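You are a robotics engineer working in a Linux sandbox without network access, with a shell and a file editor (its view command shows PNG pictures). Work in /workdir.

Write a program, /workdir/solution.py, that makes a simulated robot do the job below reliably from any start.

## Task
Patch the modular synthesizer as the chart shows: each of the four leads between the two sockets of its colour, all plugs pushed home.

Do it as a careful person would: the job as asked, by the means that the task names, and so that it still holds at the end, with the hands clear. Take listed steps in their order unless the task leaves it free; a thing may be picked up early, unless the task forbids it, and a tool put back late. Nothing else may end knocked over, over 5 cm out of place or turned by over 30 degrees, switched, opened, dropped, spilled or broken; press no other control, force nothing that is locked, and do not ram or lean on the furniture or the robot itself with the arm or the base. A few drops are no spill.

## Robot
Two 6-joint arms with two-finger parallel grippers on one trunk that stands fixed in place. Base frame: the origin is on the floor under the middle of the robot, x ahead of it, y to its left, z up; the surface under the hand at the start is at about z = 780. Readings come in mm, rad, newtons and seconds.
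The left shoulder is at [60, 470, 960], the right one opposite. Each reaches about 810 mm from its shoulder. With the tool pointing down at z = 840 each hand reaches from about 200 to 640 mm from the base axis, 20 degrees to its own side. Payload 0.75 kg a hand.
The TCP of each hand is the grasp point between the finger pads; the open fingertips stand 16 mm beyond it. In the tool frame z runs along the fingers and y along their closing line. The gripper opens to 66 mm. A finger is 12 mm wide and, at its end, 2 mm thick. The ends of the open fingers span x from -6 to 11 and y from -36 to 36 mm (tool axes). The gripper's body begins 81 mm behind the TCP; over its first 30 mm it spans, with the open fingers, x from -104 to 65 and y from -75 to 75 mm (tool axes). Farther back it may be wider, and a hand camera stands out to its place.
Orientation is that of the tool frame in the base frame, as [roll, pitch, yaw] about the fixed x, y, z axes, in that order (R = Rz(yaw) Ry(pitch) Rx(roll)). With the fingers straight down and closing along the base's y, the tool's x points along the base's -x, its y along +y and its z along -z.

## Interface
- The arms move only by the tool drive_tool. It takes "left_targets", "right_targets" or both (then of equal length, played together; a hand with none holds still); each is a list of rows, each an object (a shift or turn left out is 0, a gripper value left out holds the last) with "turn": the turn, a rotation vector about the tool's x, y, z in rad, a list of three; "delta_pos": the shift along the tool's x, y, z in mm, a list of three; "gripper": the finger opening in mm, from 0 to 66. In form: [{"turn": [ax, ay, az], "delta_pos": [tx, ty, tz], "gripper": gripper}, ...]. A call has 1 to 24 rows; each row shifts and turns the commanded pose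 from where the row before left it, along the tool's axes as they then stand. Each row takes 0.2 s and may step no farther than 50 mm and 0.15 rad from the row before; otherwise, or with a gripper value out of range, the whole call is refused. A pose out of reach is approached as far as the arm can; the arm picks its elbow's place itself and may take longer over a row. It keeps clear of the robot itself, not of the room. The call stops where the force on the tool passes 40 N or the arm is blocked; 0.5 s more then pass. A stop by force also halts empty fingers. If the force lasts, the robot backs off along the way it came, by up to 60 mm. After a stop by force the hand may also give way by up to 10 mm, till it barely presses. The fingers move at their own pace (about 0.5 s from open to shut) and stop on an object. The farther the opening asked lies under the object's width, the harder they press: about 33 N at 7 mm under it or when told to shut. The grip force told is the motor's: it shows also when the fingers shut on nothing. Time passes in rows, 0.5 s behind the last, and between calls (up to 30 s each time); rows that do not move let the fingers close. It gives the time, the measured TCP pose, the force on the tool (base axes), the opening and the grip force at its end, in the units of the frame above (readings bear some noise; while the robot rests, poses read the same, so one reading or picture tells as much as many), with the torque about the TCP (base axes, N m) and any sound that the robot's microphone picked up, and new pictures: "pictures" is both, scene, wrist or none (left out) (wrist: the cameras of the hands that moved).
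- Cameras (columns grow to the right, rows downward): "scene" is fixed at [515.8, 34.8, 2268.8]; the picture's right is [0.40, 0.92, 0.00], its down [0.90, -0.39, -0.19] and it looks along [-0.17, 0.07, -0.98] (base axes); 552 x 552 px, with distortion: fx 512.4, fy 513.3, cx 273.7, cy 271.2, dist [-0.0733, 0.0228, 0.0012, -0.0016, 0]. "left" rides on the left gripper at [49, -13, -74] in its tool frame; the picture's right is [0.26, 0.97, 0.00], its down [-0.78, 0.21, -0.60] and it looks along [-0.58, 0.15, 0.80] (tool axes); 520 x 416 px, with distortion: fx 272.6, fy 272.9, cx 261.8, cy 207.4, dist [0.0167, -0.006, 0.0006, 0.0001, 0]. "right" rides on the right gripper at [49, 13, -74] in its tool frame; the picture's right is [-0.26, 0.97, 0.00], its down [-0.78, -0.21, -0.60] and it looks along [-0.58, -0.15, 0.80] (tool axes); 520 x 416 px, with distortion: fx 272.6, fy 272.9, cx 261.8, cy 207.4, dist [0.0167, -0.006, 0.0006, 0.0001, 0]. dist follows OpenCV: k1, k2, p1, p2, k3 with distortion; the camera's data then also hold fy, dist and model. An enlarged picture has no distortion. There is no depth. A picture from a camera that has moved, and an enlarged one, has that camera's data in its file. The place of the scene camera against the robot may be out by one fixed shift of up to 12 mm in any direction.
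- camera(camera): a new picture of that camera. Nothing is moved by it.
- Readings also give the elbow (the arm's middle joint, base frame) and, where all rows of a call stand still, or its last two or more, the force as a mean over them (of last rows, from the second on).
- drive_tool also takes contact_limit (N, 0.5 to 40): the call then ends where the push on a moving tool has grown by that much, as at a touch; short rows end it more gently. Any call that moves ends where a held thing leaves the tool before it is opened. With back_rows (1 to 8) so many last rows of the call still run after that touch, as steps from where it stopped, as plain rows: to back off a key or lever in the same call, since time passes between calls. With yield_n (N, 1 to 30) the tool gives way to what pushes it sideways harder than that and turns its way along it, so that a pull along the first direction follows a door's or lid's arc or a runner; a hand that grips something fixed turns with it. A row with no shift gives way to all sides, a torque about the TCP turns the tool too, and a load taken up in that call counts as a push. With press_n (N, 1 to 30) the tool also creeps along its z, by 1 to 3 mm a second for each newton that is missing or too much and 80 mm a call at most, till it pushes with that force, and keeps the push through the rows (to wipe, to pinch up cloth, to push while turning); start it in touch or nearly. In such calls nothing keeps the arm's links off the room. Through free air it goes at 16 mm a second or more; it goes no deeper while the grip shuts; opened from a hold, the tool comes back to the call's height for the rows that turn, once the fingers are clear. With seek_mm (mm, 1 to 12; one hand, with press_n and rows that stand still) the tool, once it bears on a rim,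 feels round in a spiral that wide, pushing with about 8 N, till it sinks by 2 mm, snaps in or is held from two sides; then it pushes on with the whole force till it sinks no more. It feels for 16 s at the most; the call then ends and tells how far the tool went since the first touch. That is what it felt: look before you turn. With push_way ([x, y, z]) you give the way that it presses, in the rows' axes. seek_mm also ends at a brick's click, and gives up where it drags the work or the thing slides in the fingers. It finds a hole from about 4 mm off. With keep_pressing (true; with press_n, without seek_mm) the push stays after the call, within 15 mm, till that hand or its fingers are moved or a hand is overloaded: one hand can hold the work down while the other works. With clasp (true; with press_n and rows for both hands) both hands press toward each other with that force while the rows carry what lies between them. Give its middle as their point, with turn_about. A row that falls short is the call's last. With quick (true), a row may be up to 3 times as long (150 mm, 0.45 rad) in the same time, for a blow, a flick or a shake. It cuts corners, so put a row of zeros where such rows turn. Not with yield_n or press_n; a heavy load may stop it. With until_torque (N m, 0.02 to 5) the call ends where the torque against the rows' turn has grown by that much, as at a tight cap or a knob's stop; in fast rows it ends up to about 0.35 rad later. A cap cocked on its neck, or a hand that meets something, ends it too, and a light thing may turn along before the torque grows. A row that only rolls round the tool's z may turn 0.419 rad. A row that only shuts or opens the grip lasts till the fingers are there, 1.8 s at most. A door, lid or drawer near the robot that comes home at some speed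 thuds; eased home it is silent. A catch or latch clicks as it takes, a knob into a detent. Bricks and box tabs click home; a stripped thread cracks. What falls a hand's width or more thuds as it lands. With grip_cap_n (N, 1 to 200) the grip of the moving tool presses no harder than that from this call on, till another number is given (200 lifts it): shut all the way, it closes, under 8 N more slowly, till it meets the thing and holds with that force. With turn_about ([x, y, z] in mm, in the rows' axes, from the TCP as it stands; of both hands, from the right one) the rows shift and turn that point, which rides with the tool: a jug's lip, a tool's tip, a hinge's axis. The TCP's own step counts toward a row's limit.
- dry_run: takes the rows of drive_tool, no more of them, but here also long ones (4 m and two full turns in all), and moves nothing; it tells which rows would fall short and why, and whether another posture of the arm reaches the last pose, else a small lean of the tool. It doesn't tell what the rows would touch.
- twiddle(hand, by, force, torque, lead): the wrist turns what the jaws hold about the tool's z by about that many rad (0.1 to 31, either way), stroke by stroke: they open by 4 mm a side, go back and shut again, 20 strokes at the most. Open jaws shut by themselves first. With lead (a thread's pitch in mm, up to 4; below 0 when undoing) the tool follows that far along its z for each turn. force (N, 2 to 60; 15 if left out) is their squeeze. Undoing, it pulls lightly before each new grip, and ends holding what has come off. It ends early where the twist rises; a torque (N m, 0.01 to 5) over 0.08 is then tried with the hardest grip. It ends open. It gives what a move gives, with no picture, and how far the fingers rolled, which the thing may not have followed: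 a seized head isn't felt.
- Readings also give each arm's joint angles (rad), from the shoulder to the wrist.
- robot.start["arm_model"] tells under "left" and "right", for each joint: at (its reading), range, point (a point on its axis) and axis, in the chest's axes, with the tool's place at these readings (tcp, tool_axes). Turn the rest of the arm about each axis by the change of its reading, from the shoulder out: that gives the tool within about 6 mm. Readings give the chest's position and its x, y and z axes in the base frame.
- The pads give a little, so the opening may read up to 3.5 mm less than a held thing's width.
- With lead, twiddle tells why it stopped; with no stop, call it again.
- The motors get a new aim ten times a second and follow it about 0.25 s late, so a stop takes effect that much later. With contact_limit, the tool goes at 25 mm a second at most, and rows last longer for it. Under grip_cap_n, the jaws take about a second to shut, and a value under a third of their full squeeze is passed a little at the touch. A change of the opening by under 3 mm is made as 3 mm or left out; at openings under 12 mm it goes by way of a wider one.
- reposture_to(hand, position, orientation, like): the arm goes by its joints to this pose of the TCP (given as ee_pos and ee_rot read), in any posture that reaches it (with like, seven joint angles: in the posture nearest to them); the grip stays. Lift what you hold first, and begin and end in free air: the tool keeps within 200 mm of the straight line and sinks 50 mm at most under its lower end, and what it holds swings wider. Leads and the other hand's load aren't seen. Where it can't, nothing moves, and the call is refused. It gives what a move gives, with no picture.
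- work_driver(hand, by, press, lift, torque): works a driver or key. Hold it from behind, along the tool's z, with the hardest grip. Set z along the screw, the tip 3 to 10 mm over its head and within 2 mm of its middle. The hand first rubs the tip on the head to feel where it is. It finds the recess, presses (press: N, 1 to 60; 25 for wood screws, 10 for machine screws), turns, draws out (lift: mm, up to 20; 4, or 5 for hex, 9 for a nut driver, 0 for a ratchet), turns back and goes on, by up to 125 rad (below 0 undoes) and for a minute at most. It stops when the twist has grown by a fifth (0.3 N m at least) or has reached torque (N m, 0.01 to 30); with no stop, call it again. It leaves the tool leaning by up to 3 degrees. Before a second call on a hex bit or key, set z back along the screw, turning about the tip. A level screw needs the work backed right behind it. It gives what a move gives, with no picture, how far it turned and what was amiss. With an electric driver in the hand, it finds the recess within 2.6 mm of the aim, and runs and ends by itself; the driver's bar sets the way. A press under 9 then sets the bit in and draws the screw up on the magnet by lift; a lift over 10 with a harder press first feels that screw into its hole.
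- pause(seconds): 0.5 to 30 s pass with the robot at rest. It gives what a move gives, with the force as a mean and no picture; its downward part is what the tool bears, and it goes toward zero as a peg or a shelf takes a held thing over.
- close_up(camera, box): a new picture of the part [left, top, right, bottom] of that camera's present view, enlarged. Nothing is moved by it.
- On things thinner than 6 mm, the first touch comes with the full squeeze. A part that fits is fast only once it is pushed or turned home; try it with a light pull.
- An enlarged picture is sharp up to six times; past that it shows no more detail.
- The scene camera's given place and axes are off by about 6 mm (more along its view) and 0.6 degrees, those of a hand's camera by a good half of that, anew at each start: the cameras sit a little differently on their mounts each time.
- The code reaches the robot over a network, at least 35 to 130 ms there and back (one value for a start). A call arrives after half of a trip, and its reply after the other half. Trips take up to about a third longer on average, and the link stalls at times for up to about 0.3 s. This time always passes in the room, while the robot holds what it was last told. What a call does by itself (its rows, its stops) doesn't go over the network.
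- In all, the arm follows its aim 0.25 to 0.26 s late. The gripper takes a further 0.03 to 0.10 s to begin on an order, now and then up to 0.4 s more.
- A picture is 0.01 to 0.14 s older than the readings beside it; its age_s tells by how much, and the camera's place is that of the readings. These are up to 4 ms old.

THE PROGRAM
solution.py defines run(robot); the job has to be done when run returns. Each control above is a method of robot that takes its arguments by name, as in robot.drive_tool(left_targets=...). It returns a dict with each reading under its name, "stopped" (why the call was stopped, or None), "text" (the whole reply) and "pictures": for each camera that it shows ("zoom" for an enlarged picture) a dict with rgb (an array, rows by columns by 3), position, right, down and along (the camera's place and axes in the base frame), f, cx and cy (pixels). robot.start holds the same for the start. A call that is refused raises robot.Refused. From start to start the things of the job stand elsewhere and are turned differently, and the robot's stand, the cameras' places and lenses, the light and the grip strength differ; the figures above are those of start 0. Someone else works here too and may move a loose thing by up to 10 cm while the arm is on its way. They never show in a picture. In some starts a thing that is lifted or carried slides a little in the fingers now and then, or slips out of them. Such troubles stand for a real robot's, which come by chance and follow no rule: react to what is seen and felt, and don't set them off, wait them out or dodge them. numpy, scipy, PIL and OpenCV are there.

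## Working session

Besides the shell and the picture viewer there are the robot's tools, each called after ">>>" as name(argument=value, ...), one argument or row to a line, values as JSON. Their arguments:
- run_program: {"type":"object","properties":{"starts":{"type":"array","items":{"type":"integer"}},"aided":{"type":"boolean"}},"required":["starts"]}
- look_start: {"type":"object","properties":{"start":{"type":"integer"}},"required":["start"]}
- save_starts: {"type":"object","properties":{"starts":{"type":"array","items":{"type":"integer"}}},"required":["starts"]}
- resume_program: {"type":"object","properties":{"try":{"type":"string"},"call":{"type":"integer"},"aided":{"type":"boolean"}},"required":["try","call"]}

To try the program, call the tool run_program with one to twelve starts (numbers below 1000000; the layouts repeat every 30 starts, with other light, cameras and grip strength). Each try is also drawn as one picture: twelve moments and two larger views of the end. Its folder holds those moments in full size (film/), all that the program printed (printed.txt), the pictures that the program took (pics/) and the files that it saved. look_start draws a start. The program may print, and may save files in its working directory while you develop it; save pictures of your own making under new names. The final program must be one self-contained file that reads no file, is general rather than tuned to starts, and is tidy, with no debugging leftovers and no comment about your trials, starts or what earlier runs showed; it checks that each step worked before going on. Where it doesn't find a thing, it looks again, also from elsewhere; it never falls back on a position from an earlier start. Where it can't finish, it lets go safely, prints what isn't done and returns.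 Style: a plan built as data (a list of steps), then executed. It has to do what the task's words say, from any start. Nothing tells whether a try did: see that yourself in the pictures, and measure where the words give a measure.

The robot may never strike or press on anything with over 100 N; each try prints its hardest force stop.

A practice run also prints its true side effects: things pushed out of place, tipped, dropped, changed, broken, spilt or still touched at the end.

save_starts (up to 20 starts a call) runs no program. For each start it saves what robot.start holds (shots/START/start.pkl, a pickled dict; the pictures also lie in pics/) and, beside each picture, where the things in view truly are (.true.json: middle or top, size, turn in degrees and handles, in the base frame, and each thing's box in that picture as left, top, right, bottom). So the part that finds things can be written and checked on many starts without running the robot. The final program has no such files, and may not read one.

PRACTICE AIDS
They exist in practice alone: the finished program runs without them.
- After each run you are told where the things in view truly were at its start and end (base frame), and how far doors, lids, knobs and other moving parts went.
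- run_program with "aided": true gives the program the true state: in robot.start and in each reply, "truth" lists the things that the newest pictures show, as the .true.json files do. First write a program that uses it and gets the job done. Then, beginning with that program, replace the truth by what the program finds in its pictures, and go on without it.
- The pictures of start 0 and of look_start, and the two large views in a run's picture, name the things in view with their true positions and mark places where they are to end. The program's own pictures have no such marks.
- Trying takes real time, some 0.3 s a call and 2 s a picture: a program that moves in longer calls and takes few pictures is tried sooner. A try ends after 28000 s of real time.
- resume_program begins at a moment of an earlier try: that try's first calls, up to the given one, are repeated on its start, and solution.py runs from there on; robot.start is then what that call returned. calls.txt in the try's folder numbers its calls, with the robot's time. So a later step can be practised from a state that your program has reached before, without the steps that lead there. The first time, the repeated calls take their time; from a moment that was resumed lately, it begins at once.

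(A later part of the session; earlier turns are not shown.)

```bash
cd /workdir; cat src/c_hand.py src/d_plug.py
```

```text
# ---------------------------------------------------------------- the robot's cameras and arms

FINGER_END = 16.0


class Trouble(Exception):
    """A step did not work out."""


class Camera:
    """Takes whole or enlarged pictures."""

    def __init__(self, robot, name):
        self.robot, self.name = robot, name
        self.lens = View(robot.start["pictures"][name])
        self.pose = self.lens.pose

    def take(self, target=None, width=0):
        """The whole picture, or the part that is so wide at the target."""
        if target is not None:
            size = self.lens.size
            pixels = self.lens.focal[0] * width / np.linalg.norm(target - self.pose[:3, 3])
            half = size * np.clip(pixels / size[0], 1 / 6, 1) / 2
            middle = np.clip(self.lens.project(target, self.pose), half, size - half)
            box = [int(edge) for edge in (*(middle - half), *(middle + half))]
            return View(self.robot.close_up(camera=self.name, box=box)["pictures"]["zoom"])
        return View(self.robot.camera(camera=self.name)["pictures"][self.name])

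    def look(self, target=None, width=0):
        view = self.take(target, width)
        view.pose = self.pose
        return view


def finger_size(back):
    """Where a finger's two edges are and how thick it is, so far behind its end."""
    return np.maximum(-4.5 - 0.36 * back, -29), np.minimum(10 + 0.3 * back, 31), np.minimum(2 + 0.3 * back, 26)


def hidden(view, points):
    """Which points the fingers hide in a view."""
    lines = points[:, None] + unit(view.pose[:3, 3] - points)[:, None] * np.arange(0, 80.0)[:, None]
    covered = np.zeros(len(points), bool)
    for tool, opening in view.fingers:
        x, y, z = np.moveaxis(place(inverse(tool), lines), -1, 0)
        low, high, thick = finger_size(FINGER_END - z)
        out = abs(y) - opening / 2
        covered |= ((z < FINGER_END + 1) & (x > low - 1) & (x < high + 1) & (out > 0) & (out < thick + 1)).any(1)
    return covered


@functools.lru_cache(None)
def hand_shape(opening):
    """Points on the fingers, the gripper, its cameras and the wrist, in the tool's axes."""
    points = []
    for back in (0, 7, 15, 25, 36, 48, 61, 75):
        low, high, thick = finger_size(back)
        points += [(x, y * (opening / 2 + out), FINGER_END - back)
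                   for x in (low, (low + high) / 2, high) for y in (-1, 1) for out in (0, thick)]
    points += itertools.product((-35, 25), range(-75, 76, 15), (-72, -110))
    points += itertools.product((-60, -82, -104), (-25, 0, 25), (-90, -110, -132))
    points += [(x, y, z) for x, z in ((40, -66), (56, -74), (66, -88), (50, -112)) for y in (-28, -10, 10, 28)]
    points += [(42 * np.cos(k), 42 * np.sin(k), z) for k in np.arange(8) * np.pi / 4 for z in range(-135, -240, -25)]
    return np.array(points, float)


class Hand:
    """One arm. Its joints read a little wrong, so its model is fitted to what its camera sees of the panel."""

    # Unknowns: six joint offsets, the arm's place against the panel, the camera's place on the hand.
    DOUBT = np.array([0.01, 0.01, 0.01, 0.04, 0.04, 0.08, 15, 15, 4, 0.003, 0.003, 0.02, 4, 4, 4, 0.005, 0.005, 0.005])
    SIGHTING = np.array([0.4, 0.4, 0.4, 0.003, 0.003, 0.003])
    STIFFNESS = np.array([100, 190, 190, 60, 115, 40]) * 1e3
    # How far a joint's aim has to lead it before it moves (rad).
    STICKING = np.array([6, 10, 7, 2, 1.5, 2]) * 1e-3

    def __init__(self, robot, side):
        start = robot.start
        self.robot, self.side = robot, side
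        self.sign = 1 if side == "left" else -1
        self.camera = Camera(robot, side)
        self.told = Chain(start["arm_model"][side], pose(np.array(start["chest axes"]).T, start["chest position"]))
        self.read(start)
        self.command, self.aims = self.reading, self.joints
        self.given_mount = inverse(self.reading) @ self.camera.pose
        self.sag, self.sticking = np.zeros(6), self.STICKING
        self.sightings = []
        self.adjust(np.zeros(18))

    def read(self, reply):
        self.reading = pose(Rotation.from_euler("xyz", reply[self.side + "_ee_rot"]).as_matrix(), reply[self.side + "_ee_pos"])
        rounded = np.array(reply[self.side + "_joint angles"])[self.told.moving]
        exact = self.told.solve(self.reading, rounded)
        self.joints = rounded if exact is None else exact
        self.force = np.array(reply[self.side + "_force"])
        self.opening = reply[self.side + "_opening"]

    def adjust(self, unknowns):
        middle = pose(position=(430, 0, 830))
        shift = nudged(middle, unknowns[6:12]) @ inverse(middle)
        chain = copy.copy(self.told)
        chain.rest = chain.rest - unknowns[:6]
        chain.axes, chain.points = chain.axes @ shift[:3, :3].T, place(shift, chain.points)
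        chain.tool = shift @ chain.tool
        self.unknowns, self.chain = unknowns, chain
        self.mount = self.given_mount @ nudged(np.eye(4), unknowns[12:])

    def learn(self, camera):
        """Refits the model to one more true pose of the camera."""
        self.sightings = self.sightings[:5] + self.sightings[5:][-6:] + [(self.joints, camera)]

        def misses(unknowns):
            self.adjust(unknowns)
            return np.concatenate([gap(self.chain.forward(q)[0] @ self.mount, seen) / self.SIGHTING
                                   for q, seen in self.sightings] + [unknowns / self.DOUBT])

        self.adjust(least_squares(misses, self.unknowns, x_scale=self.DOUBT, loss="soft_l1", f_scale=2, max_nfev=10).x)

    @property
    def tool(self):
        return self.chain.forward(self.joints)[0]

    def look(self, target=None, width=0):
        self.camera.pose = self.tool @ self.mount
        view = self.camera.take(target, width)
        crept = self.told.solve(view.pose @ inverse(self.given_mount), self.joints)
        self.joints = self.joints if crept is None else crept
        view.pose = self.tool @ self.mount
        return view

    def sees(self, point, within):
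        """Whether a point is near enough and in the half of the camera's picture that the fingers leave free."""
        camera, lens = self.tool @ self.mount, self.camera.lens
        pixel = lens.project(point, camera)
        return np.linalg.norm(point - camera[:3, 3]) < within and lens.holds(pixel, 35) and pixel[1] < lens.centre[1]

    def body(self, q):
        """Points on the whole arm."""
        T, _, joints = self.chain.forward(q)
        links = [np.linspace(joints[a], joints[b], 8) for a, b in ((1, 2), (2, 4))]
        return np.vstack([place(T, hand_shape(40)[::2]), *links])

    # -- planning

    def posture(self, T):
        """Joint angles for a pose of the tool, elbow up and wrist bent, or None."""
        wrist = place(T, (0, 0, -self.chain.wrist)) - self.chain.shoulder
        if not 200 < np.linalg.norm(wrist) < 595 or np.hypot(*wrist[:2]) < 130:
            return None
        for roll in (0, -2, 2):
            q = self.chain.solve(T, [-self.sign * np.arctan2(wrist[1], wrist[0]), 0.3, 1.5, 0, 1.3, roll])
            if q is not None and q[4] > 0.25 and abs(q[3]) < 2.3 and q[2] > 0.4:
                return q if self.chain.slack(q) > 0.1 else None
        return None

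    def viewpoints(self, target, way, distance):
        """Postures in which the camera looks along a way at the target, past the fingers."""
        ray = self.mount[:3, :3] @ unit([0, -0.4, 1])
        upright = axes(way, self.chain.shoulder - target - 300 * UP) @ axes(ray, (1, 0, 0)).T
        for roll in (0, 0.7, -0.7, 1.4, -1.4):
            turned = spin(way * roll) @ upright
            q = self.posture(pose(turned, target - way * distance - turned @ self.mount[:3, 3]))
            if q is not None:
                yield q

    def route(self, start, end, point=(0, 0, 0), pace=40):
        """Joint angles that take a point of the tool along a straight line, easing off, while the wrist turns evenly."""
        a, b = (place(self.chain.forward(q)[0], point) for q in (start, end))
        count = 2 + int(1.3 * max(np.linalg.norm(b - a) / pace, np.abs(end - start).max() / (0.003 * pace)))
        path = []
        for share in np.sin(np.linspace(0, np.pi / 2, count + 1)[1:]):
            even = start + share * (end - start)
            turned = self.chain.forward(even)[0][:3, :3]
            q = self.chain.solve(pose(turned, a + share * (b - a) - turned @ point), even)
            path.append(even if q is None or np.abs(q - even).max() > 0.6 else q)
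        return path

    # -- moving

    def send(self, path, grip=None):
        """Plays joint aims as rows; returns the text of the replies."""
        rows, text = [], ""
        for aims in path:
            step = gap(self.command, self.told.forward(aims)[0])
            count = 1 + int(max(np.linalg.norm(step[:3]) / 45, np.linalg.norm(step[3:]) / 0.13))
            for between in np.linspace(self.aims, aims, count + 1)[1:]:
                T = self.told.forward(between)[0]
                row = inverse(self.command) @ T
                rows.append({"delta_pos": row[:3, 3].tolist(), "turn": spin_of(row[:3, :3]).tolist()})
                self.command = T
            self.aims = aims
        if grip is not None:
            rows[0]["gripper"] = grip
        for first in range(0, len(rows), 24):
            reply = self.robot.drive_tool(**{self.side + "_targets": rows[first:first + 24]})
            self.read(reply)
            text += reply["text"]
            if reply["stopped"] or "out of reach" in reply["text"]:
                self.take_bearings()
                raise Trouble(reply["stopped"] or "a pose was out of reach")
        return text

    def take_bearings(self):
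        """After a move that ended early: tells the arm to stay where it is, so that its command is known again."""
        self.command, self.aims = self.reading, self.joints
        try:
            self.read(self.robot.reposture_to(
                hand=self.side, position=self.reading[:3, 3].tolist(), like=np.insert(self.joints, 2, 0).tolist(),
                orientation=Rotation.from_matrix(self.reading[:3, :3]).as_euler("xyz").tolist()))
        except self.robot.Refused:
            pass

    def follow(self, path, grip=None):
        """Goes through joint angles, each joint's aim leading it by its friction."""
        steps = np.diff([self.joints, *path], axis=0)
        way, aims = np.zeros(6), []
        for q, step in zip(path, steps):
            way = np.clip(way + step / 0.003, -1, 1)
            aims.append(q + self.sag + way * self.sticking)
        self.send(aims, grip)
        self.sag = self.sag + 0.7 * (path[-1] - self.joints)

    def go(self, end, point=(0, 0, 0), pace=40, grip=None):
        self.follow(self.route(self.joints, end, point, pace), grip)

    def move_by(self, shift, pace):
        """Shifts the tool, as far as it can reach."""
        ends = (self.chain.solve(shifted(self.tool, share * shift), self.joints) for share in (1, 0.6, 0.3, 0))
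        self.go(next(q for q in ends if q is not None), pace=pace)

    def feel(self):
        """Rocks the joints to and fro, to find how far an aim has to lead each of them either way."""
        rock = np.array([20, -26, 24, 8, 8, 8]) * 1e-3
        middle, lags = self.joints + self.sag, []
        for shares in ((0.6, 0.9, 1), (0.2, -0.5, -0.85, -1)):
            self.send([middle + rock * share for share in shares])
            lags.append(self.aims - self.joints)
        felt = np.sign(rock) * (lags[0] - lags[1]) / 2
        self.sag = np.mean(lags, axis=0)
        self.sticking = np.r_[(self.sticking + np.clip(felt / self.STICKING, 0.4, 2) * self.STICKING)[:3] / 2, self.STICKING[3:]]
        return felt

    def edge(self, T, point, push=0, gain=0.8):
        """A small step toward a pose, with the joints set to bear a downward push (N) at a point of the tool."""
        wanted = self.chain.solve(T, self.joints)
        if wanted is None:
            raise Trouble("a pose is out of reach")
        now, J, _ = self.chain.forward(self.joints)
        sinking = -(J[2] + np.cross(J[3:].T, now[:3, :3] @ point)[:, 2])
        change = wanted - self.joints
        expected = self.joints + gain * change
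        text = self.send([expected + self.sag + self.sticking * np.clip(change / 0.002, -1, 1) + push * sinking / self.STIFFNESS])
        if not push:
            self.sag = self.sag + 0.3 * np.clip(expected - self.joints, -0.006, 0.006)
        return text

    def rest(self, grip=None):
        """Takes the push off the joints and, if told, works the fingers."""
        self.send([self.joints + self.sag] * (2 if grip is None else 5), grip)


# ---------------------------------------------------------------- plugs
# Places on a plug are counted back from the tip of its pin.

COLOURS = ("red", "green", "yellow", "blue")
PIN, MIDDLE, LENGTH = 14.0, 27.0, 51.0
RADIUS, PIN_RADIUS = 5.5, 1.75
CORD, CORD_STEP = 300.0, 5.0  # the length of a cord from tail to tail, and the steps in which it is traced


def radius_at(places):
    return np.interp(places, (38, 42, LENGTH), (RADIUS, 4.0, 2.8))


def hues(rgb):
    """Red over green and green over blue, as logarithms: shade changes them little."""
    logs = np.log(cv2.GaussianBlur(rgb.astype(np.float32), (0, 0), 0.8) + 8)
    return logs[..., 0] - logs[..., 1], logs[..., 1] - logs[..., 2]


def tint(view, colour):
    """How far each pixel has a lead's colour (up to 1) or lacks it (down to -1)."""
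    a, b = hues(view.rgb)
    tests = {"red": (a - 0.75 * b - 0.3, 5 * b + 0.25),
             "yellow": (b - 1.5 * a - 0.36, 3 * a + 0.1),
             "green": (-a - 0.05, 1.5 * b + 0.2 * a - 0.25),
             "blue": (-b - 0.2, 0.05 - a)}
    return np.clip(np.minimum(*tests[colour]) / 0.25, -1, 1)


def thickness(view, colour, near):
    """How deep each pixel lies inside the colour, or outside it (below 0), in mm at the distance of a point."""
    scale = view.focal[0] / place(inverse(view.pose), near)[2]
    kernel = np.ones((1 + 2 * int(0.8 * scale),) * 2, np.uint8)
    strength = np.ptp(cv2.GaussianBlur(view.rgb, (0, 0), 0.8), axis=2) * (tint(view, colour) > 0)
    # Colour bleeds into a grey ground, so the edge is where it has fallen to half.
    mask = (strength > 0.5 * cv2.dilate(strength, np.ones((5, 5), np.uint8))).astype(np.uint8)
    mask = cv2.morphologyEx(mask, cv2.MORPH_CLOSE, kernel)
    return (cv2.distanceTransform(mask, cv2.DIST_L2, 5) - cv2.distanceTransform(1 - mask, cv2.DIST_L2, 5)) / scale, scale


def blobs(view, colour, near):
    """Pixels in the middle of patches of a colour that are as thick and as long as a plug."""
    depth, scale = thickness(view, colour, near)
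    count, labels, stats, _ = cv2.connectedComponentsWithStats((depth > 3.2).astype(np.uint8))
    found = []
    for k in range(1, count):
        rows, columns = np.nonzero(labels == k)
        weight = depth[rows, columns] - 3.2
        if 0.6 < weight.max() < 5.5 and stats[k, 2:4].max() < 75 * scale:
            found.append(np.average([columns, rows], axis=1, weights=weight ** 2))
    return found


def outline(middles, ways, eye, spacing):
    """Points on the outlines of plugs as an eye sees them, the outward ways there, their places and their worth."""
    middles, ways = middles[..., None, :], ways[..., None, :]
    sight = unit(middles - eye)
    side = unit(np.cross(ways, sight) + 1e-9)
    facing = np.sum(ways * sight, -1, keepdims=True)
    slant = np.sqrt(1.000001 - facing ** 2)
    ahead = np.cross(ways, side) * np.where(facing > 0, 1, -1)
    along, rim = np.arange(PIN + 2, LENGTH - 1, spacing), np.arange(0.45, 1.3, spacing / 12)
    rear = rim[rim > 0.7]
    places = np.tile(np.r_[along, np.full(len(rim), PIN), np.full(len(rear), 38)], 2)[:, None]
    turn = np.r_[np.full(len(along), np.pi / 2), rim, np.pi - rear]
    turn = np.r_[turn, -turn][:, None]
    points = middles + ways * (MIDDLE - places) + radius_at(places) * (np.cos(turn) * ahead + np.sin(turn) * side)
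    outward = unit(np.cos(turn) * np.cross(sight, side) + np.sin(turn) * np.maximum(abs(facing), 1e-3) * side)
    worth = np.where(places > 38, np.clip(((places - 36) * slant - 2.5) / 2, 0, 1), 1.0)
    worth = np.where(np.cos(turn) < -0.1, np.clip((0.45 - slant) / 0.1, 0, 1), worth)
    return points, outward, places[:, 0], worth[..., 0]


class Plug:
    """A plug's middle, and the way that its pin points."""

    def __init__(self, middle, way):
        self.middle, self.way = np.array(middle, float), unit(way)

    def at(self, places):
        return self.middle + np.multiply.outer(MIDDLE - np.asarray(places, float), self.way)

    def moved(self, T):
        return Plug(place(T, self.middle), T[:3, :3] @ self.way)

    @staticmethod
    def likeliest(views, colour, middles, ways, handicap=0):
        """Of many plugs, the one whose outline best matches the views."""
        score = np.zeros(len(ways)) - handicap
        for view in views:
            image = tint(view, colour)
            points, outward, _, worth = outline(middles, ways, view.pose[:3, 3], 3)
            step = view.sample(image, view.project(points - 2.2 * outward)) - view.sample(image, view.project(points + 2.5 * outward))
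            score += (step * worth).sum(1) / worth.sum(1)
        return Plug(middles[np.argmax(score)], ways[np.argmax(score)])

    @staticmethod
    def guess(views, colour, middles):
        """The plug that best matches the views, with its middle near one of the given points."""
        fat = sum(view.sample(thickness(view, colour, middles[0])[0], view.project(middles)[None])[0].clip(-8, 5)
                  for view in views)
        k = np.arange(500)
        rise, round_ = 1 - (2 * k + 1) / 500, k * 2.39996
        ways = np.stack([np.sqrt(1 - rise ** 2) * np.cos(round_), np.sqrt(1 - rise ** 2) * np.sin(round_), rise], 1)
        middles = np.concatenate([middles[np.argmax(fat)] + shift * ways for shift in (-5, -2.5, 0, 2.5, 5)])
        return Plug.likeliest(views, colour, middles, np.tile(ways, (5, 1)))

    @staticmethod
    def find(views, colour, middles):
        """That guess, fitted, and the shares of its outline that agree."""
        fits = [Plug.guess(views, colour, middles).fit(views, colour)]
        plug, shares = fits[0]
        if 0.35 < np.median(shares) < 0.8:
            fits.append(plug.search(views, colour, MIDDLE, [*2 * np.eye(3), 5 * plug.way], 0.12 * np.eye(3)).fit(views, colour))
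        return max(fits, key=lambda fit: sum(fit[1]))

    def search(self, views, colour, pivot, shifts, turns):
        """The best match among plugs that are shifted, and turned about a place, by shares of the given vectors."""
        plug, random = self, np.random.default_rng(0)
        for scale in (1, 0.3):
            shares = random.normal(0, scale, (8000, len(shifts) + len(turns)))
            ways = Rotation.from_rotvec(shares[:, len(shifts):] @ np.array(turns)).apply(plug.way)
            middles = plug.at(pivot) + shares[:, :len(shifts)] @ np.array(shifts) + (pivot - MIDDLE) * ways
            plug = Plug.likeliest(views, colour, middles, ways, 0.03 * (shares ** 2).sum(1))
        return plug

    def edges(self, view, image, reach):
        """The outline's outward ways and places, how far outside it the colour's edge is, its worth, and how sure the edge is."""
        points, outward, places, worth = outline(self.middle + view.offset, self.way, view.pose[:3, 3], 1.25)
        steps = np.arange(-reach - 1, reach + 1.05, 0.1)
        pixels = view.project(points[:, None] + steps[:, None] * outward[:, None])
        sums = np.cumsum(view.sample(image, pixels), 1)
        drop = (2 * sums[:, 10:-10] - sums[:, :-20] - sums[:, 20:]) / 10
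        best = drop.argmax(1)
        worth = worth * view.holds(pixels).all(1) * ~hidden(view, points + 0.5 * outward)
        sure = np.clip(drop.max(1) / 0.7, 0, 1) ** 2 * (best > 0) * (best < drop.shape[1] - 1)
        return outward, places, steps[10 + best] + 0.05, worth, sure

    def pin_edges(self, view, reach):
        """The same for the bare pin, whose two edges are sought as a pair."""
        places = np.arange(2, PIN - 1)
        points, sight = self.at(places) + view.offset, unit(self.at(PIN) - view.pose[:3, 3])
        side = np.cross(self.way, sight)
        seen = ((PIN - places) * np.linalg.norm(side) > 1 + RADIUS * (self.way @ sight)) & ~hidden(view, points)
        side = unit(side)
        steps = np.arange(-reach - PIN_RADIUS - 0.4, reach + PIN_RADIUS + 0.45, 0.1)
        pixels = view.project(points[:, None] + steps[:, None] * side)
        seen &= view.holds(pixels).all(1)
        shades = np.log(view.sample(view.rgb, pixels) + 20.0)
        contrast = np.linalg.norm(shades[:, 8:] - shades[:, :-8], axis=2)[seen].sum(0) / max(seen.sum(), 4)
        width = round(20 * PIN_RADIUS)
        both = np.sqrt(contrast[width:] * contrast[:-width])
        best = both.argmax()
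        sure = np.clip(both[best] / 0.4, 0, 1) ** 2 * (0 < best < len(both) - 1)
        return np.tile(side, (len(places), 1)), places, np.full(len(places), 0.1 * best - reach), 1.0 * seen, np.full(len(places), sure)

    def fit(self, views, colour, doubt=(6, 0.4), ties=()):
        """The plug fitted to its outlines, and for each view the share of the outline that agrees.

        A tie (place, way, doubt) holds that place on the plug from moving along the way."""
        plug, images = self, [tint(view, colour) for view in views]
        # Unknowns: the plug's shift and turn; for each view, its offset and how much wider it shows the colour.
        prior = np.diag(1 / np.r_[[doubt[0]] * 3, [doubt[1]] * 3, np.concatenate([[view.doubt] * 3 + [0.3] for view in views])])
        prior = np.vstack([prior] + [np.r_[way, (way - self.way * (way @ self.way)) * (MIDDLE - where), np.zeros(4 * len(views))] / slack
                                     for where, way, slack in ties])
        prior, unknowns = prior.T @ prior, np.zeros(prior.shape[1])
        for view in views:
            view.offset = np.zeros(3)
        for reach in (4, 3, 2, 1.5, 1.2, 1.2):
            rows, misses, worths, weights = [], [], [], []
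            for k, (view, image) in enumerate(zip(views, images)):
                parts = [plug.edges(view, image, reach)] + ([plug.pin_edges(view, reach)] if reach <= 2 else [])
                outward, places, found, worth, sure = (np.concatenate(part) for part in zip(*parts))
                row = np.zeros((len(found), len(unknowns)))
                row[:, :3] = row[:, 6 + 4 * k:9 + 4 * k] = outward
                row[:, 3:6] = (outward - np.outer(outward @ plug.way, plug.way)) * (MIDDLE - places)[:, None]
                row[:, 9 + 4 * k] = places >= PIN
                rows.append(row)
                misses.append(found - row[:, 9 + 4 * k] * unknowns[9 + 4 * k])
                worths.append(worth * (places >= PIN))
                weights.append(worth * sure)
            A, b, weight = np.vstack(rows), np.concatenate(misses), np.concatenate(weights)
            step = np.zeros(len(unknowns))
            for width in np.geomspace(reach, 0.25 + reach / 6, 5):
                w = weight / (1 + ((A @ step - b) / width) ** 2) ** 2 / 0.6 ** 2
                step = np.linalg.solve(A.T @ (A * w[:, None]) + prior, A.T @ (w * b) - prior @ unknowns)
            unknowns = unknowns + step
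            plug = Plug(self.middle + unknowns[:3], self.way + unknowns[3:6])
            for k, view in enumerate(views):
                view.offset = unknowns[6 + 4 * k:9 + 4 * k]
        return plug, [float(np.sum(w * (abs(row @ step - miss) < 0.5) * (worth > 0)) / max(worth.sum(), 20))
                      for row, miss, worth, w in zip(rows, misses, worths, weights)]


def trace(views, colour, plug, solid):
    """Points along a plug's cord as far as the views agree on it. Solid tells which points lie in things that hide it."""
    depths = [thickness(view, colour, plug.middle)[0] for view in views]
    bends = np.array([(0, 0)] + [0.15 * ring * heading(k * np.pi / 3 / ring)[:2] for ring in (1, 2, 3) for k in range(6 * ring)])
    paths, ways, scores, best = plug.at([[LENGTH]]), -plug.way[None], np.zeros(1), (0, plug.at([LENGTH]))
    for _ in range(int((CORD + LENGTH) / CORD_STEP)):
        across = unit(np.cross(ways, (0.53, 0.29, 0.1)))
        ways = unit(ways[:, None] + bends @ np.stack([across, np.cross(ways, across)], 1))
        points = paths[:, -1:] + CORD_STEP * ways
        scores = scores[:, None] - 8 * (bends ** 2).sum(1) - 20 * solid(points)
        matches = []
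        for view, depth in zip(views, depths):
            pixels = view.project(points)
            behind = solid(points + np.multiply.outer((6, 20, 40), unit(view.pose[:3, 3] - points))).any(0)
            matches.append(np.where(view.holds(pixels) & ~behind, np.clip(view.sample(depth, pixels) + 1.5, -4, 3), -0.3))
        # In one view, a finger or another cord may be in the way.
        scores = scores + np.sum(matches, 0) - 0.8 * np.minimum(np.min(matches, 0), 0) - 1
        order = np.argsort(-scores, axis=None)[:3000]
        _, first = np.unique(np.round(points.reshape(-1, 3)[order] / 1.5), axis=0, return_index=True)
        rows, columns = np.unravel_index(order[np.sort(first)[:250]], scores.shape)
        paths = np.concatenate([paths[rows], points[rows, columns, None]], 1)
        ways, scores = ways[rows, columns], scores[rows, columns]
        best = max(best, (scores[0], paths[0]), key=lambda option: option[0])
    return best[1]
```

```bash
cd /workdir; cat src/e_room.py src/f_plan.py
```

```text
# ---------------------------------------------------------------- the chart and the other things on the desk

class Chart:
    """The card that leans on the desk. It shows the panel's sockets, coloured where a lead goes."""

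    HALF = np.array([160.0, 102.0])
    LEAN = pose(spin([np.radians(32), 0, 0]))
    HEIGHT = 55.0

    def __init__(self):
        self.pose = None

    @staticmethod
    def dot(socket):
        u, v = SOCKETS[socket]
        return np.array([1.03 * u - 0.5, 1.27 * v - 15, 0])

    def face(self, step, squeeze=1.0):
        u, v = np.meshgrid(np.arange(-170, 170.1, step), np.arange(-112, 112.1, step / squeeze))
        face = np.where((abs(u) < self.HALF[0]) & (abs(v) < self.HALF[1]), 5.3, 4.0)
        face[(abs(abs(abs(u) - 61) - 61) < 29.5) & (v > -95) & (v < 66)] = 5.0
        return cv2.GaussianBlur(face.astype(np.float32), (0, 0), 0.7)

    def search(self, view, near=False):
        """Finds the card anywhere on the desk, or near where it was; returns how well it fits."""
        image = np.log(view.rgb[..., 2].astype(np.float32) + 30)
        if near:
            level = self.pose @ inverse(self.LEAN)
        else:
            _, level = view.search(image, self.face(4, self.LEAN[1, 1]), 4, facing_robot(DESK + self.HEIGHT), 1000)
        for step, turn in ((3, 0.05), (1.5, 0.012)):
            frames = [nudged(level, (0, 0, 0, 0, 0, turn * k)) @ self.LEAN for k in range(-3, 4)]
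            score, found = view.search(image, self.face(step), step, frames, 210)
            eye, middle = view.pose[:3, 3], found[:3, 3]
            self.pose = pose(found[:3, :3], eye + (middle - eye) * (DESK + self.HEIGHT - eye[2]) / (middle[2] - eye[2]))
            level = self.pose @ inverse(self.LEAN)
        return score

    def read(self, view):
        """The two sockets of each colour, or None if the view does not show them."""
        patch = np.array([(u, v, 0) for u in range(-4, 5) for v in range(-4, 5)])
        pixels = view.project(place(self.pose, [self.dot(socket) + patch for socket in SOCKETS]))
        pairs = {}
        for colour in COLOURS:
            share = (view.sample(tint(view, colour), pixels) > 0).mean(1)
            pairs[colour] = [socket for socket, part in zip(SOCKETS, share) if part > 0.55]
        return pairs if all(len(pair) == 2 for pair in pairs.values()) else None


def from_box(points, low, high):
    """How far points are outside a box (below 0: inside)."""
    out = np.maximum(np.asarray(low) - points, points - high)
    return np.linalg.norm(np.maximum(out, 0), axis=-1) + np.minimum(out.max(-1), 0)


def from_post(points, foot, radius, height):
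    across = np.linalg.norm(points[..., :2] - foot[:2], axis=-1)
    return from_box(np.stack([across, points[..., 2] - foot[2]], -1), (-radius, -99), (radius, height))


class Room:
    """What a hand has to keep clear of."""

    STEP = 4.0
    XS, YS = np.arange(100, 900, STEP), np.arange(-900, 900, STEP)
    # Other gear on the desk is taken to be this high.
    GEAR_HEIGHT = 70.0
    ROBOT_BASE = (-300, -700, 0), (170, 700, 835)

    def __init__(self, panel, chart):
        self.panel, self.chart = panel, chart
        self.on_desk = self.from_gear = None
        # The sockets in which plugs stand, with their colours.
        self.filled = {}

    def survey(self, view):
        """Maps all that covers the desk's wood, but for the synthesizer, the chart and the leads."""
        a, b = hues(view.rgb)
        glare = view.rgb[..., 0] > 240
        wood = ((a > 0.2) | glare) & (b - a > -0.06) & (b - 1.5 * a < 0.3)
        x, y = np.meshgrid(self.XS, self.YS)
        gear = np.ones(x.shape, bool)
        for height in (35, 0):
            points = np.stack([x, y, np.full(x.shape, DESK + height)], -1)
            bare = view.sample(wood.astype(np.float32), view.project(points)) > 0.5
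            sight = unit(view.pose[:3, 3] - points)
            known = np.min([self.from_known(points + sight * length) for length in range(0, 121, 15)], axis=0) < 12
            gear &= ~bare & ~known
        kernel = cv2.getStructuringElement(cv2.MORPH_ELLIPSE, (5, 5))
        _, labels, stats, _ = cv2.connectedComponentsWithStats(bare.astype(np.uint8))
        desk = (labels == 1 + stats[1:, cv2.CC_STAT_AREA].argmax()).astype(np.uint8)
        desk = cv2.fillConvexPoly(desk, cv2.convexHull(cv2.findNonZero(cv2.erode(desk, kernel))), 1)
        self.on_desk = cv2.erode(np.maximum.accumulate(desk, axis=1), kernel, iterations=2)
        gear = cv2.morphologyEx(gear.astype(np.uint8) * self.on_desk, cv2.MORPH_OPEN, kernel)
        gear = cv2.morphologyEx(gear, cv2.MORPH_CLOSE, kernel, iterations=3)
        self.from_gear = self.STEP * (cv2.distanceTransform(1 - gear, cv2.DIST_L2, 5) - cv2.distanceTransform(gear, cv2.DIST_L2, 5))

    def from_known(self, points):
        on_panel = place(inverse(self.panel.pose), points)
        on_chart = place(inverse(self.chart.pose), points)
        footprint = place(self.chart.LEAN, on_chart)
        half = self.chart.HALF * (1, self.chart.LEAN[1, 1])
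        chart = np.maximum(on_chart[..., 2], from_box(footprint, (*-half, -99), (*half, self.chart.HEIGHT)))
        return np.minimum(from_box(on_panel, (*-CASE, -99), (*CASE, 0)), chart)

    def solid(self, points):
        return (self.from_known(points) < -2) | (points[..., 2] < DESK - 2)

    def from_cords(self, points):
        """How far points are from the space in which the cords arch."""
        return from_box(place(inverse(self.panel.pose), points), (-240, -110, -99), (240, 90, 120))

    def lookup(self, grid, points):
        cells = np.round((points[..., :2] - (self.XS[0], self.YS[0])) / self.STEP).astype(int)
        return grid[cells[..., 1].clip(0, len(self.YS) - 1), cells[..., 0].clip(0, len(self.XS) - 1)]

    def clearance(self, points, but=None):
        """How far points are from all things, but for the plug in the socket named."""
        across, above = self.lookup(self.from_gear, points), points[..., 2] - DESK - self.GEAR_HEIGHT
        gear = np.hypot(np.maximum(across, 0), np.maximum(above, 0)) + np.minimum(np.maximum(across, above), 0)
        posts = [from_post(points, foot, 10, 17) for foot in place(self.panel.pose, np.pad(KNOBS, ((0, 0), (0, 1))))]
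        posts += [from_post(points, self.panel.socket(socket), radius, height)
                  for socket in self.filled if socket != but for radius, height in ((RADIUS, 26), (2.5, 42))]
        return np.min([points[..., 2] - DESK, self.from_known(points), gear,
                       from_box(points, *self.ROBOT_BASE), *posts], axis=0)


# ---------------------------------------------------------------- choosing grasps, viewpoints and ways

PARKED = np.array([1.35, -0.3, 1.76, 0, 1.69, 0])
APART, LOOSE = 24, 16  # the opening of the fingers before they take a plug, and when they let go of it
HOVER = 16  # the height of the pin over the panel while it is measured

# Grasps as (side, angle): the usual ones for a plug that lies flat, and for one whose cord holds its tail up.
FLAT, RAISED = ((1, 52), (-1, 45)), ((1, 45), (1, 38))

Grasp = namedtuple("Grasp", "cost hand plug held under approach pick end posts handle", defaults=(None, None))
# A place at which to take a lead: its plug, or a piece of cord so far behind the plug that is treated as one.
Handle = namedtuple("Handle", "plug behind fellow cords", defaults=(0, None, None))
Post = namedtuple("Post", "way distance joints line body")


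def hold(side, degrees, depth=5):
    """A plug between the fingers, at an angle to them, and the way square to it in which they come on (tool axes).

    With side 1 its pin points to the side of the hand's camera, which then has a good view of it."""
    angle = np.radians(degrees)
    way = np.array([side * np.sin(angle), 0, np.cos(angle)])
    under = np.array([-side * np.cos(angle), 0, np.sin(angle)])
    corners = np.array([(x, 0, FINGER_END) for x in finger_size(0)[:2]])
    return Plug(way * ((corners @ way).max() + 20 - MIDDLE) + under * ((corners @ under).max() - depth), way), under


def tool_for(held, under, plug, approach):
    """The pose of the tool that has a held plug where another is, the fingers coming on in the given way."""
    R = axes(plug.way, approach) @ axes(held.way, under).T
    return pose(R, plug.middle - R @ held.middle)


def standing(socket, height):
    """A plug upright over a socket's mouth, with its tip at that height."""
    return Plug(socket + (height + MIDDLE) * UP, -UP)


def lying(tip, azimuth, dip):
    """A plug with its tip on the desk."""
    return Plug(tip - 4 * np.sin(dip) * UP - MIDDLE * slope(azimuth, dip), slope(azimuth, dip))


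def rising(T):
    """The way up in which the fingers leave what lies between them untouched."""
    return unit(UP - 0.95 * T[2, 1] * T[:3, 1])


def fellow_of(plug, plugs):
    return next((other for other in plugs if other is not plug), None)


def cost_of(option):
    return option[0]


class Planner:
    def __init__(self, room, hands):
        self.room, self.hands = room, hands
        self.random = np.random.default_rng(0)

    def other(self, hand):
        return self.hands[hand is self.hands[0]]

    def roominess(self, T, opening=APART, held=None, but=None):
        """The hand's least clearance, in shares of what each part of it needs."""
        points = hand_shape(opening) if held is None else np.vstack([hand_shape(opening), held.at((0, PIN, LENGTH))])
        needed = np.clip(2 + 0.1 * (FINGER_END - points[:, 2]), 2, 14)
        return float((self.room.clearance(place(T, points), but) / needed).min())

    @staticmethod
    def tightness(roominess):
        return np.inf if roominess < 0.45 else 3 * max(0, 1.6 - roominess) ** 2

    @staticmethod
    def strain(hand, q):
        """A cost for postures in which the arm is stretched or the wrist nearly straight."""
        return 4 * max(0, 0.9 - q[2]) ** 2 + 6 * max(0, 0.7 - q[4]) ** 2 + 8 * max(0, 0.35 - hand.chain.slack(q))

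    def picks(self, hand, plug, side, degrees):
        """The ways to take a plug at this angle: (cost, held plug, way under it, approach, joint angles)."""
        lowest = axes(plug.way, -UP + 1e-3)
        for roll in np.radians([0, -10, 10, -20, 20, *range(30, 331, 15)]):
            approach = lowest @ heading(roll)
            options = []
            for depth, cost in ((6.5, 0), (4.5, 0.2), (3, 1.5)):
                held, under = hold(side, degrees, depth)
                T = tool_for(held, under, plug, approach)
                if T[2, 2] < -0.3:
                    tight = max(self.tightness(self.roominess(shifted(T, lift * rising(T)))) for lift in (2.5, 30))
                    options.append((cost + tight, depth, held, T))
            cost, _, held, T = min(options, default=(np.inf,) * 4)
            q = hand.posture(T) if cost < np.inf else None
            if q is not None:
                yield cost + self.strain(hand, q) + 2 * (lowest[2, 0] - approach[2]) ** 2, held, under, approach, q

    def insertions(self, hand, socket, side, degrees):
        """The ways to push a held plug into a socket: (cost, approach, joint angles over the socket)."""
        mouth, (held, under) = self.room.panel.socket(socket), hold(side, degrees)
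        for azimuth in np.radians(np.arange(-180, 180, 12)):
            T = tool_for(held, under, standing(mouth, -PIN), heading(azimuth))
            # A push is commanded as a pose well below the real one, and that has to be clear of the robot's base.
            if from_box(place(T, hand_shape(APART)) - 25 * UP, *Room.ROBOT_BASE).min() < 20:
                continue
            cost = max(self.tightness(self.roominess(shifted(T, -back * T[:3, 2]), LOOSE, but=socket)) for back in (0, 30))
            q = hand.posture(shifted(T, (HOVER + PIN) * UP)) if cost < np.inf else None
            if q is not None and hand.posture(T) is not None:
                yield cost + 2 * self.strain(hand, q), heading(azimuth), q

    def order(self, pairs):
        """The sockets still to be filled, lead by lead, in the order that leaves the hands most room."""
        filled = self.room.filled

        @functools.lru_cache(None)
        def hardness(socket, neighbours, grasps):
            self.room.filled = dict.fromkeys(neighbours)
            hand = self.hands[SOCKETS[socket][0] > 0]
            return min([8] + [cost for grasp in grasps for cost, *_ in self.insertions(hand, socket, *grasp)])

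        def cost(leads):
            total, done = 0, list(filled)
            for colour, sockets in leads:
                # The first plug drags the second into the open if it goes to the socket that is farther in.
                total += 2.5 * (abs(SOCKETS[sockets[0]][0]) > abs(SOCKETS[sockets[-1]][0]))
                for socket in sockets:
                    near = frozenset(other for other in done if math.dist(SOCKETS[other], SOCKETS[socket]) < 70)
                    total += hardness(socket, near, RAISED if socket == sockets[-1] else FLAT)
                    done.append(socket)
            # The leads that lie in front go first if they can, so that the others are not dragged across them.
            return total + 0.6 * sum(COLOURS.index(a[0]) > COLOURS.index(b[0]) for a, b in itertools.combinations(leads, 2))

        left = [[(colour, sockets) for sockets in itertools.permutations(s for s in pairs[colour] if s not in filled) if sockets]
                for colour in pairs]
        best = min((leads for choice in itertools.product(*filter(None, left)) for leads in itertools.permutations(choice)), key=cost)
        self.room.filled = filled
        return [(colour, socket) for colour, sockets in best for socket in sockets]

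    def landing(self, plug, fellow, turn):
        """A cost for where a lead's other plug will come to lie, when this one is given a turn and put in first.

        The cord springs toward the side on which it lay. It should leave that plug off the end of the case."""
        panel = self.room.panel.pose
        u, v, _ = place(inverse(panel), plug.middle)
        toward = -panel[:3, 1] if fellow is None else fellow.middle - plug.middle
        rearward = toward @ panel[:3, 1]
        wanted = panel[:3, :3] @ (np.sign(u), 0.85 * np.sign(rearward), 0)
        cost = min(4, (angle_between(turn @ axes(plug.way, toward)[:, 0], wanted) / 1.1) ** 2)
        return cost + (rearward > 0) * (2 + np.clip(v + rearward, 0, 45) / 15)

    def grasp(self, plugs, socket, first, whim=0):
        """The best way to take one of the plugs and push it into the socket, or None. Whim makes the choice vary."""
        found = []
        for hand, side, degrees in itertools.product(self.hands, (-1, 1), (30, 38, 45, 52, 60, 70)):
            picks = [(plug, *pick) for plug in plugs for pick in sorted(self.picks(hand, plug, side, degrees), key=cost_of)[:5]]
            ends = self.insertions(hand, socket, side, degrees) if picks else []
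            ends = [(cost + whim * self.random.random(), *rest) for cost, *rest in ends]
            bias = ((degrees - 46) / 16) ** 2 + whim * self.random.random()
            for (plug, taking, held, under, approach, pick), (putting, way, end) in itertools.product(picks, ends):
                cost = taking + putting + bias + 0.2 * np.abs(end - pick)[3:].sum() + (side < 0) * (0.3 + 2 * abs(plug.way[2]))
                if first:
                    cost += self.landing(plug, fellow_of(plug, plugs), axes(-UP, way) @ axes(plug.way, approach).T)
                found.append(Grasp(cost, hand, plug, held, under, approach, pick, end))
        found = sorted(found, key=cost_of)[:300]
        found = [grasp._replace(cost=grasp.cost + 0.3 * abs(self.twist(grasp))) for grasp in found]
        target, posts, best = self.room.panel.socket(socket) + (HOVER + 8) * UP, {}, None
        for grasp in sorted(found, key=cost_of):
            if best is not None and grasp.cost > best.cost:
                break
            watcher = self.other(grasp.hand)
            if watcher not in posts:
                ways = [slope(azimuth, dip) for azimuth in np.radians(range(0, 360, 15)) for dip in (0.45, 0.6, 0.8)]
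                posts[watcher] = list(self.lookouts(watcher, target, ways, (340, 430, 540), socket))
            across = grasp.hand.chain.forward(grasp.end)[0][:3, 1]
            ranked = sorted((2 * (0.85 - abs(post.way @ across)) + post.distance / 1000, k)
                            for k, post in enumerate(posts[watcher]) if abs(post.way @ across) > 0.35)
            free = self.unhindered([posts[watcher][k] for _, k in ranked], grasp.hand.body(grasp.end))
            if free:
                cost = grasp.cost + 3 * max(0, 0.65 - abs(free[0].way @ across))
                best = grasp._replace(cost=cost, posts=free) if best is None or cost < best.cost else best
        return best

    def resting_places(self, near, socket, anchor):
        """Places in the open from where a plug is easy to bring to the socket: (cost, its tip, its azimuth).

        The cord runs to the anchor if its other plug is in, else away from the case."""
        panel, found = self.room.panel.pose, []
        ends = {(hand, grasp): min((cost for cost, *_ in self.insertions(hand, socket, *grasp)), default=np.inf)
                for hand in self.hands for grasp in (FLAT if anchor is None else RAISED + FLAT)}
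        for u, v in itertools.product((-250, -220, 220, 250), (-80, -40, 0, 40)):
            spot = place(panel, (u, v, RADIUS - PANEL_HEIGHT))
            if np.linalg.norm(spot - near) > 420 or anchor is not None and np.linalg.norm(spot - anchor) > 250:
                continue
            ahead = bearing(-u * panel[:3, 0] if anchor is None else spot - anchor)
            for turn in (-0.5, 0, 0.5):
                tip = spot + MIDDLE * heading(ahead + turn)
                plug = lying(tip, ahead + turn, 0 if anchor is None else 0.5)
                costs = [pick[0] + end for (hand, grasp), end in ends.items() if end < np.inf for pick in self.picks(hand, plug, *grasp)]
                if costs:
                    found.append((min(costs) + abs(turn) + abs(v + 20) / 60, tip, ahead + turn))
        return found

    @staticmethod
    def snag(T, cords):
        """A cost for the cords that the open hand would pinch or shove."""
        local = place(inverse(T), cords)
        x, y, z = local.T
        low, high, _ = finger_size(FINGER_END - z)
        if ((abs(z + 20) < 40) & (x > low - 4) & (x < high + 4) & (abs(y) < APART / 2 + 2)).any():
            return np.inf
        return min(3, 0.3 * (cKDTree(hand_shape(APART)).query(local)[0] < 11).sum())

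    def lay_downs(self, handle, places, anchor):
        """The places to which a handle may be brought, as (cost, the handle there)."""
        rear, found = self.room.panel.pose[:3, 1], []
        for cost, tip, azimuth in places:
            if handle.fellow is not None:
                # The two plugs of a lead stay on their own sides, and the rear one is moved if it can be.
                side = np.sign((handle.plug.middle - handle.fellow.middle) @ rear)
                step = lying(tip, azimuth, 0).middle - handle.fellow.middle
                if side * step @ rear < 30 or np.linalg.norm(step) > 200:
                    continue
                cost += 2 * (side < 0)
            for dip in (0,) if anchor is None else (0.3, 0.55, 0.8):
                plug = lying(tip, azimuth, dip)
                laid = Plug(plug.at(MIDDLE + handle.behind), plug.way)
                slack = np.inf if anchor is None else CORD - handle.behind - np.linalg.norm(laid.middle - anchor)
                if slack > 20 and (not handle.behind or self.room.clearance(laid.at((0, MIDDLE, LENGTH))).min() > 12 * dip):
                    found.append((cost + dip, laid))
        return sorted(found, key=cost_of)[:10]

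    def shift(self, handles, places, anchor, whim=0):
        """The best way to take a lead by one of the handles, at any angle, and lay its plug in one of the places; or None."""
        picks = []
        for handle, hand, side, degrees in itertools.product(handles, self.hands, (-1, 1), (45, 60, 75, 90)):
            bias = ((degrees - 80) / 35) ** 2 + (handle.behind / 75) ** 2 + whim * self.random.random()
            options = []
            for cost, held, under, approach, pick in self.picks(hand, handle.plug, side, degrees):
                if handle.behind:
                    cost += self.snag(tool_for(held, under, handle.plug, approach), handle.cords)
                options.append(Grasp(cost + bias, hand, handle.plug, held, under, approach, pick, None, handle=handle))
            picks += sorted(options, key=cost_of)[:2]
        best = None
        for grasp in sorted(picks, key=cost_of):
            for (then, laid), roll in itertools.product(self.lay_downs(grasp.handle, places, anchor), (0, -0.5, 0.5)):
                cost = grasp.cost + then + abs(roll)
                if cost < (np.inf if best is None else best.cost):
                    T = shifted(tool_for(grasp.held, grasp.under, laid, axes(laid.way, -UP) @ heading(roll)), 2.5 * UP)
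                    cost += self.tightness(self.roominess(T))
                    end = grasp.hand.posture(T) if cost < np.inf else None
                    if end is not None:
                        cost += self.strain(grasp.hand, end) + 0.4 * np.abs(end - grasp.pick)[3:].sum()
                        best = grasp._replace(cost=cost, end=end) if best is None or cost < best.cost else best
        return best

    @staticmethod
    def twist(grasp):
        """How far the plug, and its cord with it, turns about its own axis on the way to the socket."""
        turns = [grasp.hand.chain.forward(q)[0][:3, :3] for q in np.linspace(grasp.pick, grasp.end, 8)]
        return sum(spin_of(a.T @ b) @ grasp.held.way for a, b in zip(turns, turns[1:]))

    def lookouts(self, hand, target, ways, distances, but=None):
        """Postures, clear of the cords, from which a hand's camera sees the target; in the order of the ways."""
        for way in ways:
            line = target - np.outer(np.arange(14, 340, 6), way)
            if self.room.clearance(line, but).min() < 3:
                continue
            for distance in distances:
                for q in hand.viewpoints(target, way, distance):
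                    T = hand.chain.forward(q)[0]
                    if self.roominess(shifted(T, -30 * UP), 66) > 1.5 and self.room.from_cords(place(T, hand_shape(66))).min() > 0:
                        yield Post(way, distance, q, line[5:], hand.body(q))
                        break

    @staticmethod
    def unhindered(posts, body):
        """The posts that the other arm's body neither crowds nor blinds."""
        tree = cKDTree(body)
        return [post for post in posts if tree.query(post.line)[0].min() > 16 and tree.query(post.body)[0].min() > 85]

    def way_to(self, hand, end, held=None, pace=40, heights=None):
        """Joint angles that rise, cross and sink to a posture, no higher than it takes to keep clear."""
        point = FINGER_END * UP if held is None else held.middle
        other = self.other(hand)
        in_the_way = cKDTree(other.body(other.joints))
        best = (-np.inf, None)
        for height in heights or ((210, 270) if held is None else (0, 90, 120, 150, 190, 240)):
            stops = [hand.joints]
            for q in (hand.joints, end):
                T = hand.chain.forward(q)[0]
                rise = DESK + height - place(T, point)[2]
                raised = [hand.chain.solve(shifted(T, rise * (UP - inward * unit(T[:3, 3] - hand.chain.shoulder))), q)
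                          for inward in (0, 0.5) if rise > 5]
                stops += [q for q in raised if q is not None and q[2] > 0.4][:1]
            path = [q for a, b in zip(stops, stops[1:] + [end]) for q in hand.route(a, b, point, pace)]
            poses = [hand.chain.forward(q)[0] for q in path]
            ends = [place(T, point) for T in (hand.tool, poses[-1])]
            # Away from its ends, the way has to leave more room.
            spare = [min(30, 0.3 * min(np.linalg.norm(place(T, point) - p) for p in ends)) for T in poses]
            room = min((min(self.roominess(shifted(T, -more * UP), round(hand.opening), held), in_the_way.query(hand.body(q))[0].min() / 50)
                        for q, T, more in zip(path, poses, spare) if more > 3), default=np.inf)
            best = max(best, (room, path), key=lambda option: option[0])
            if room > 1.1:
                break
        return best[1]
```

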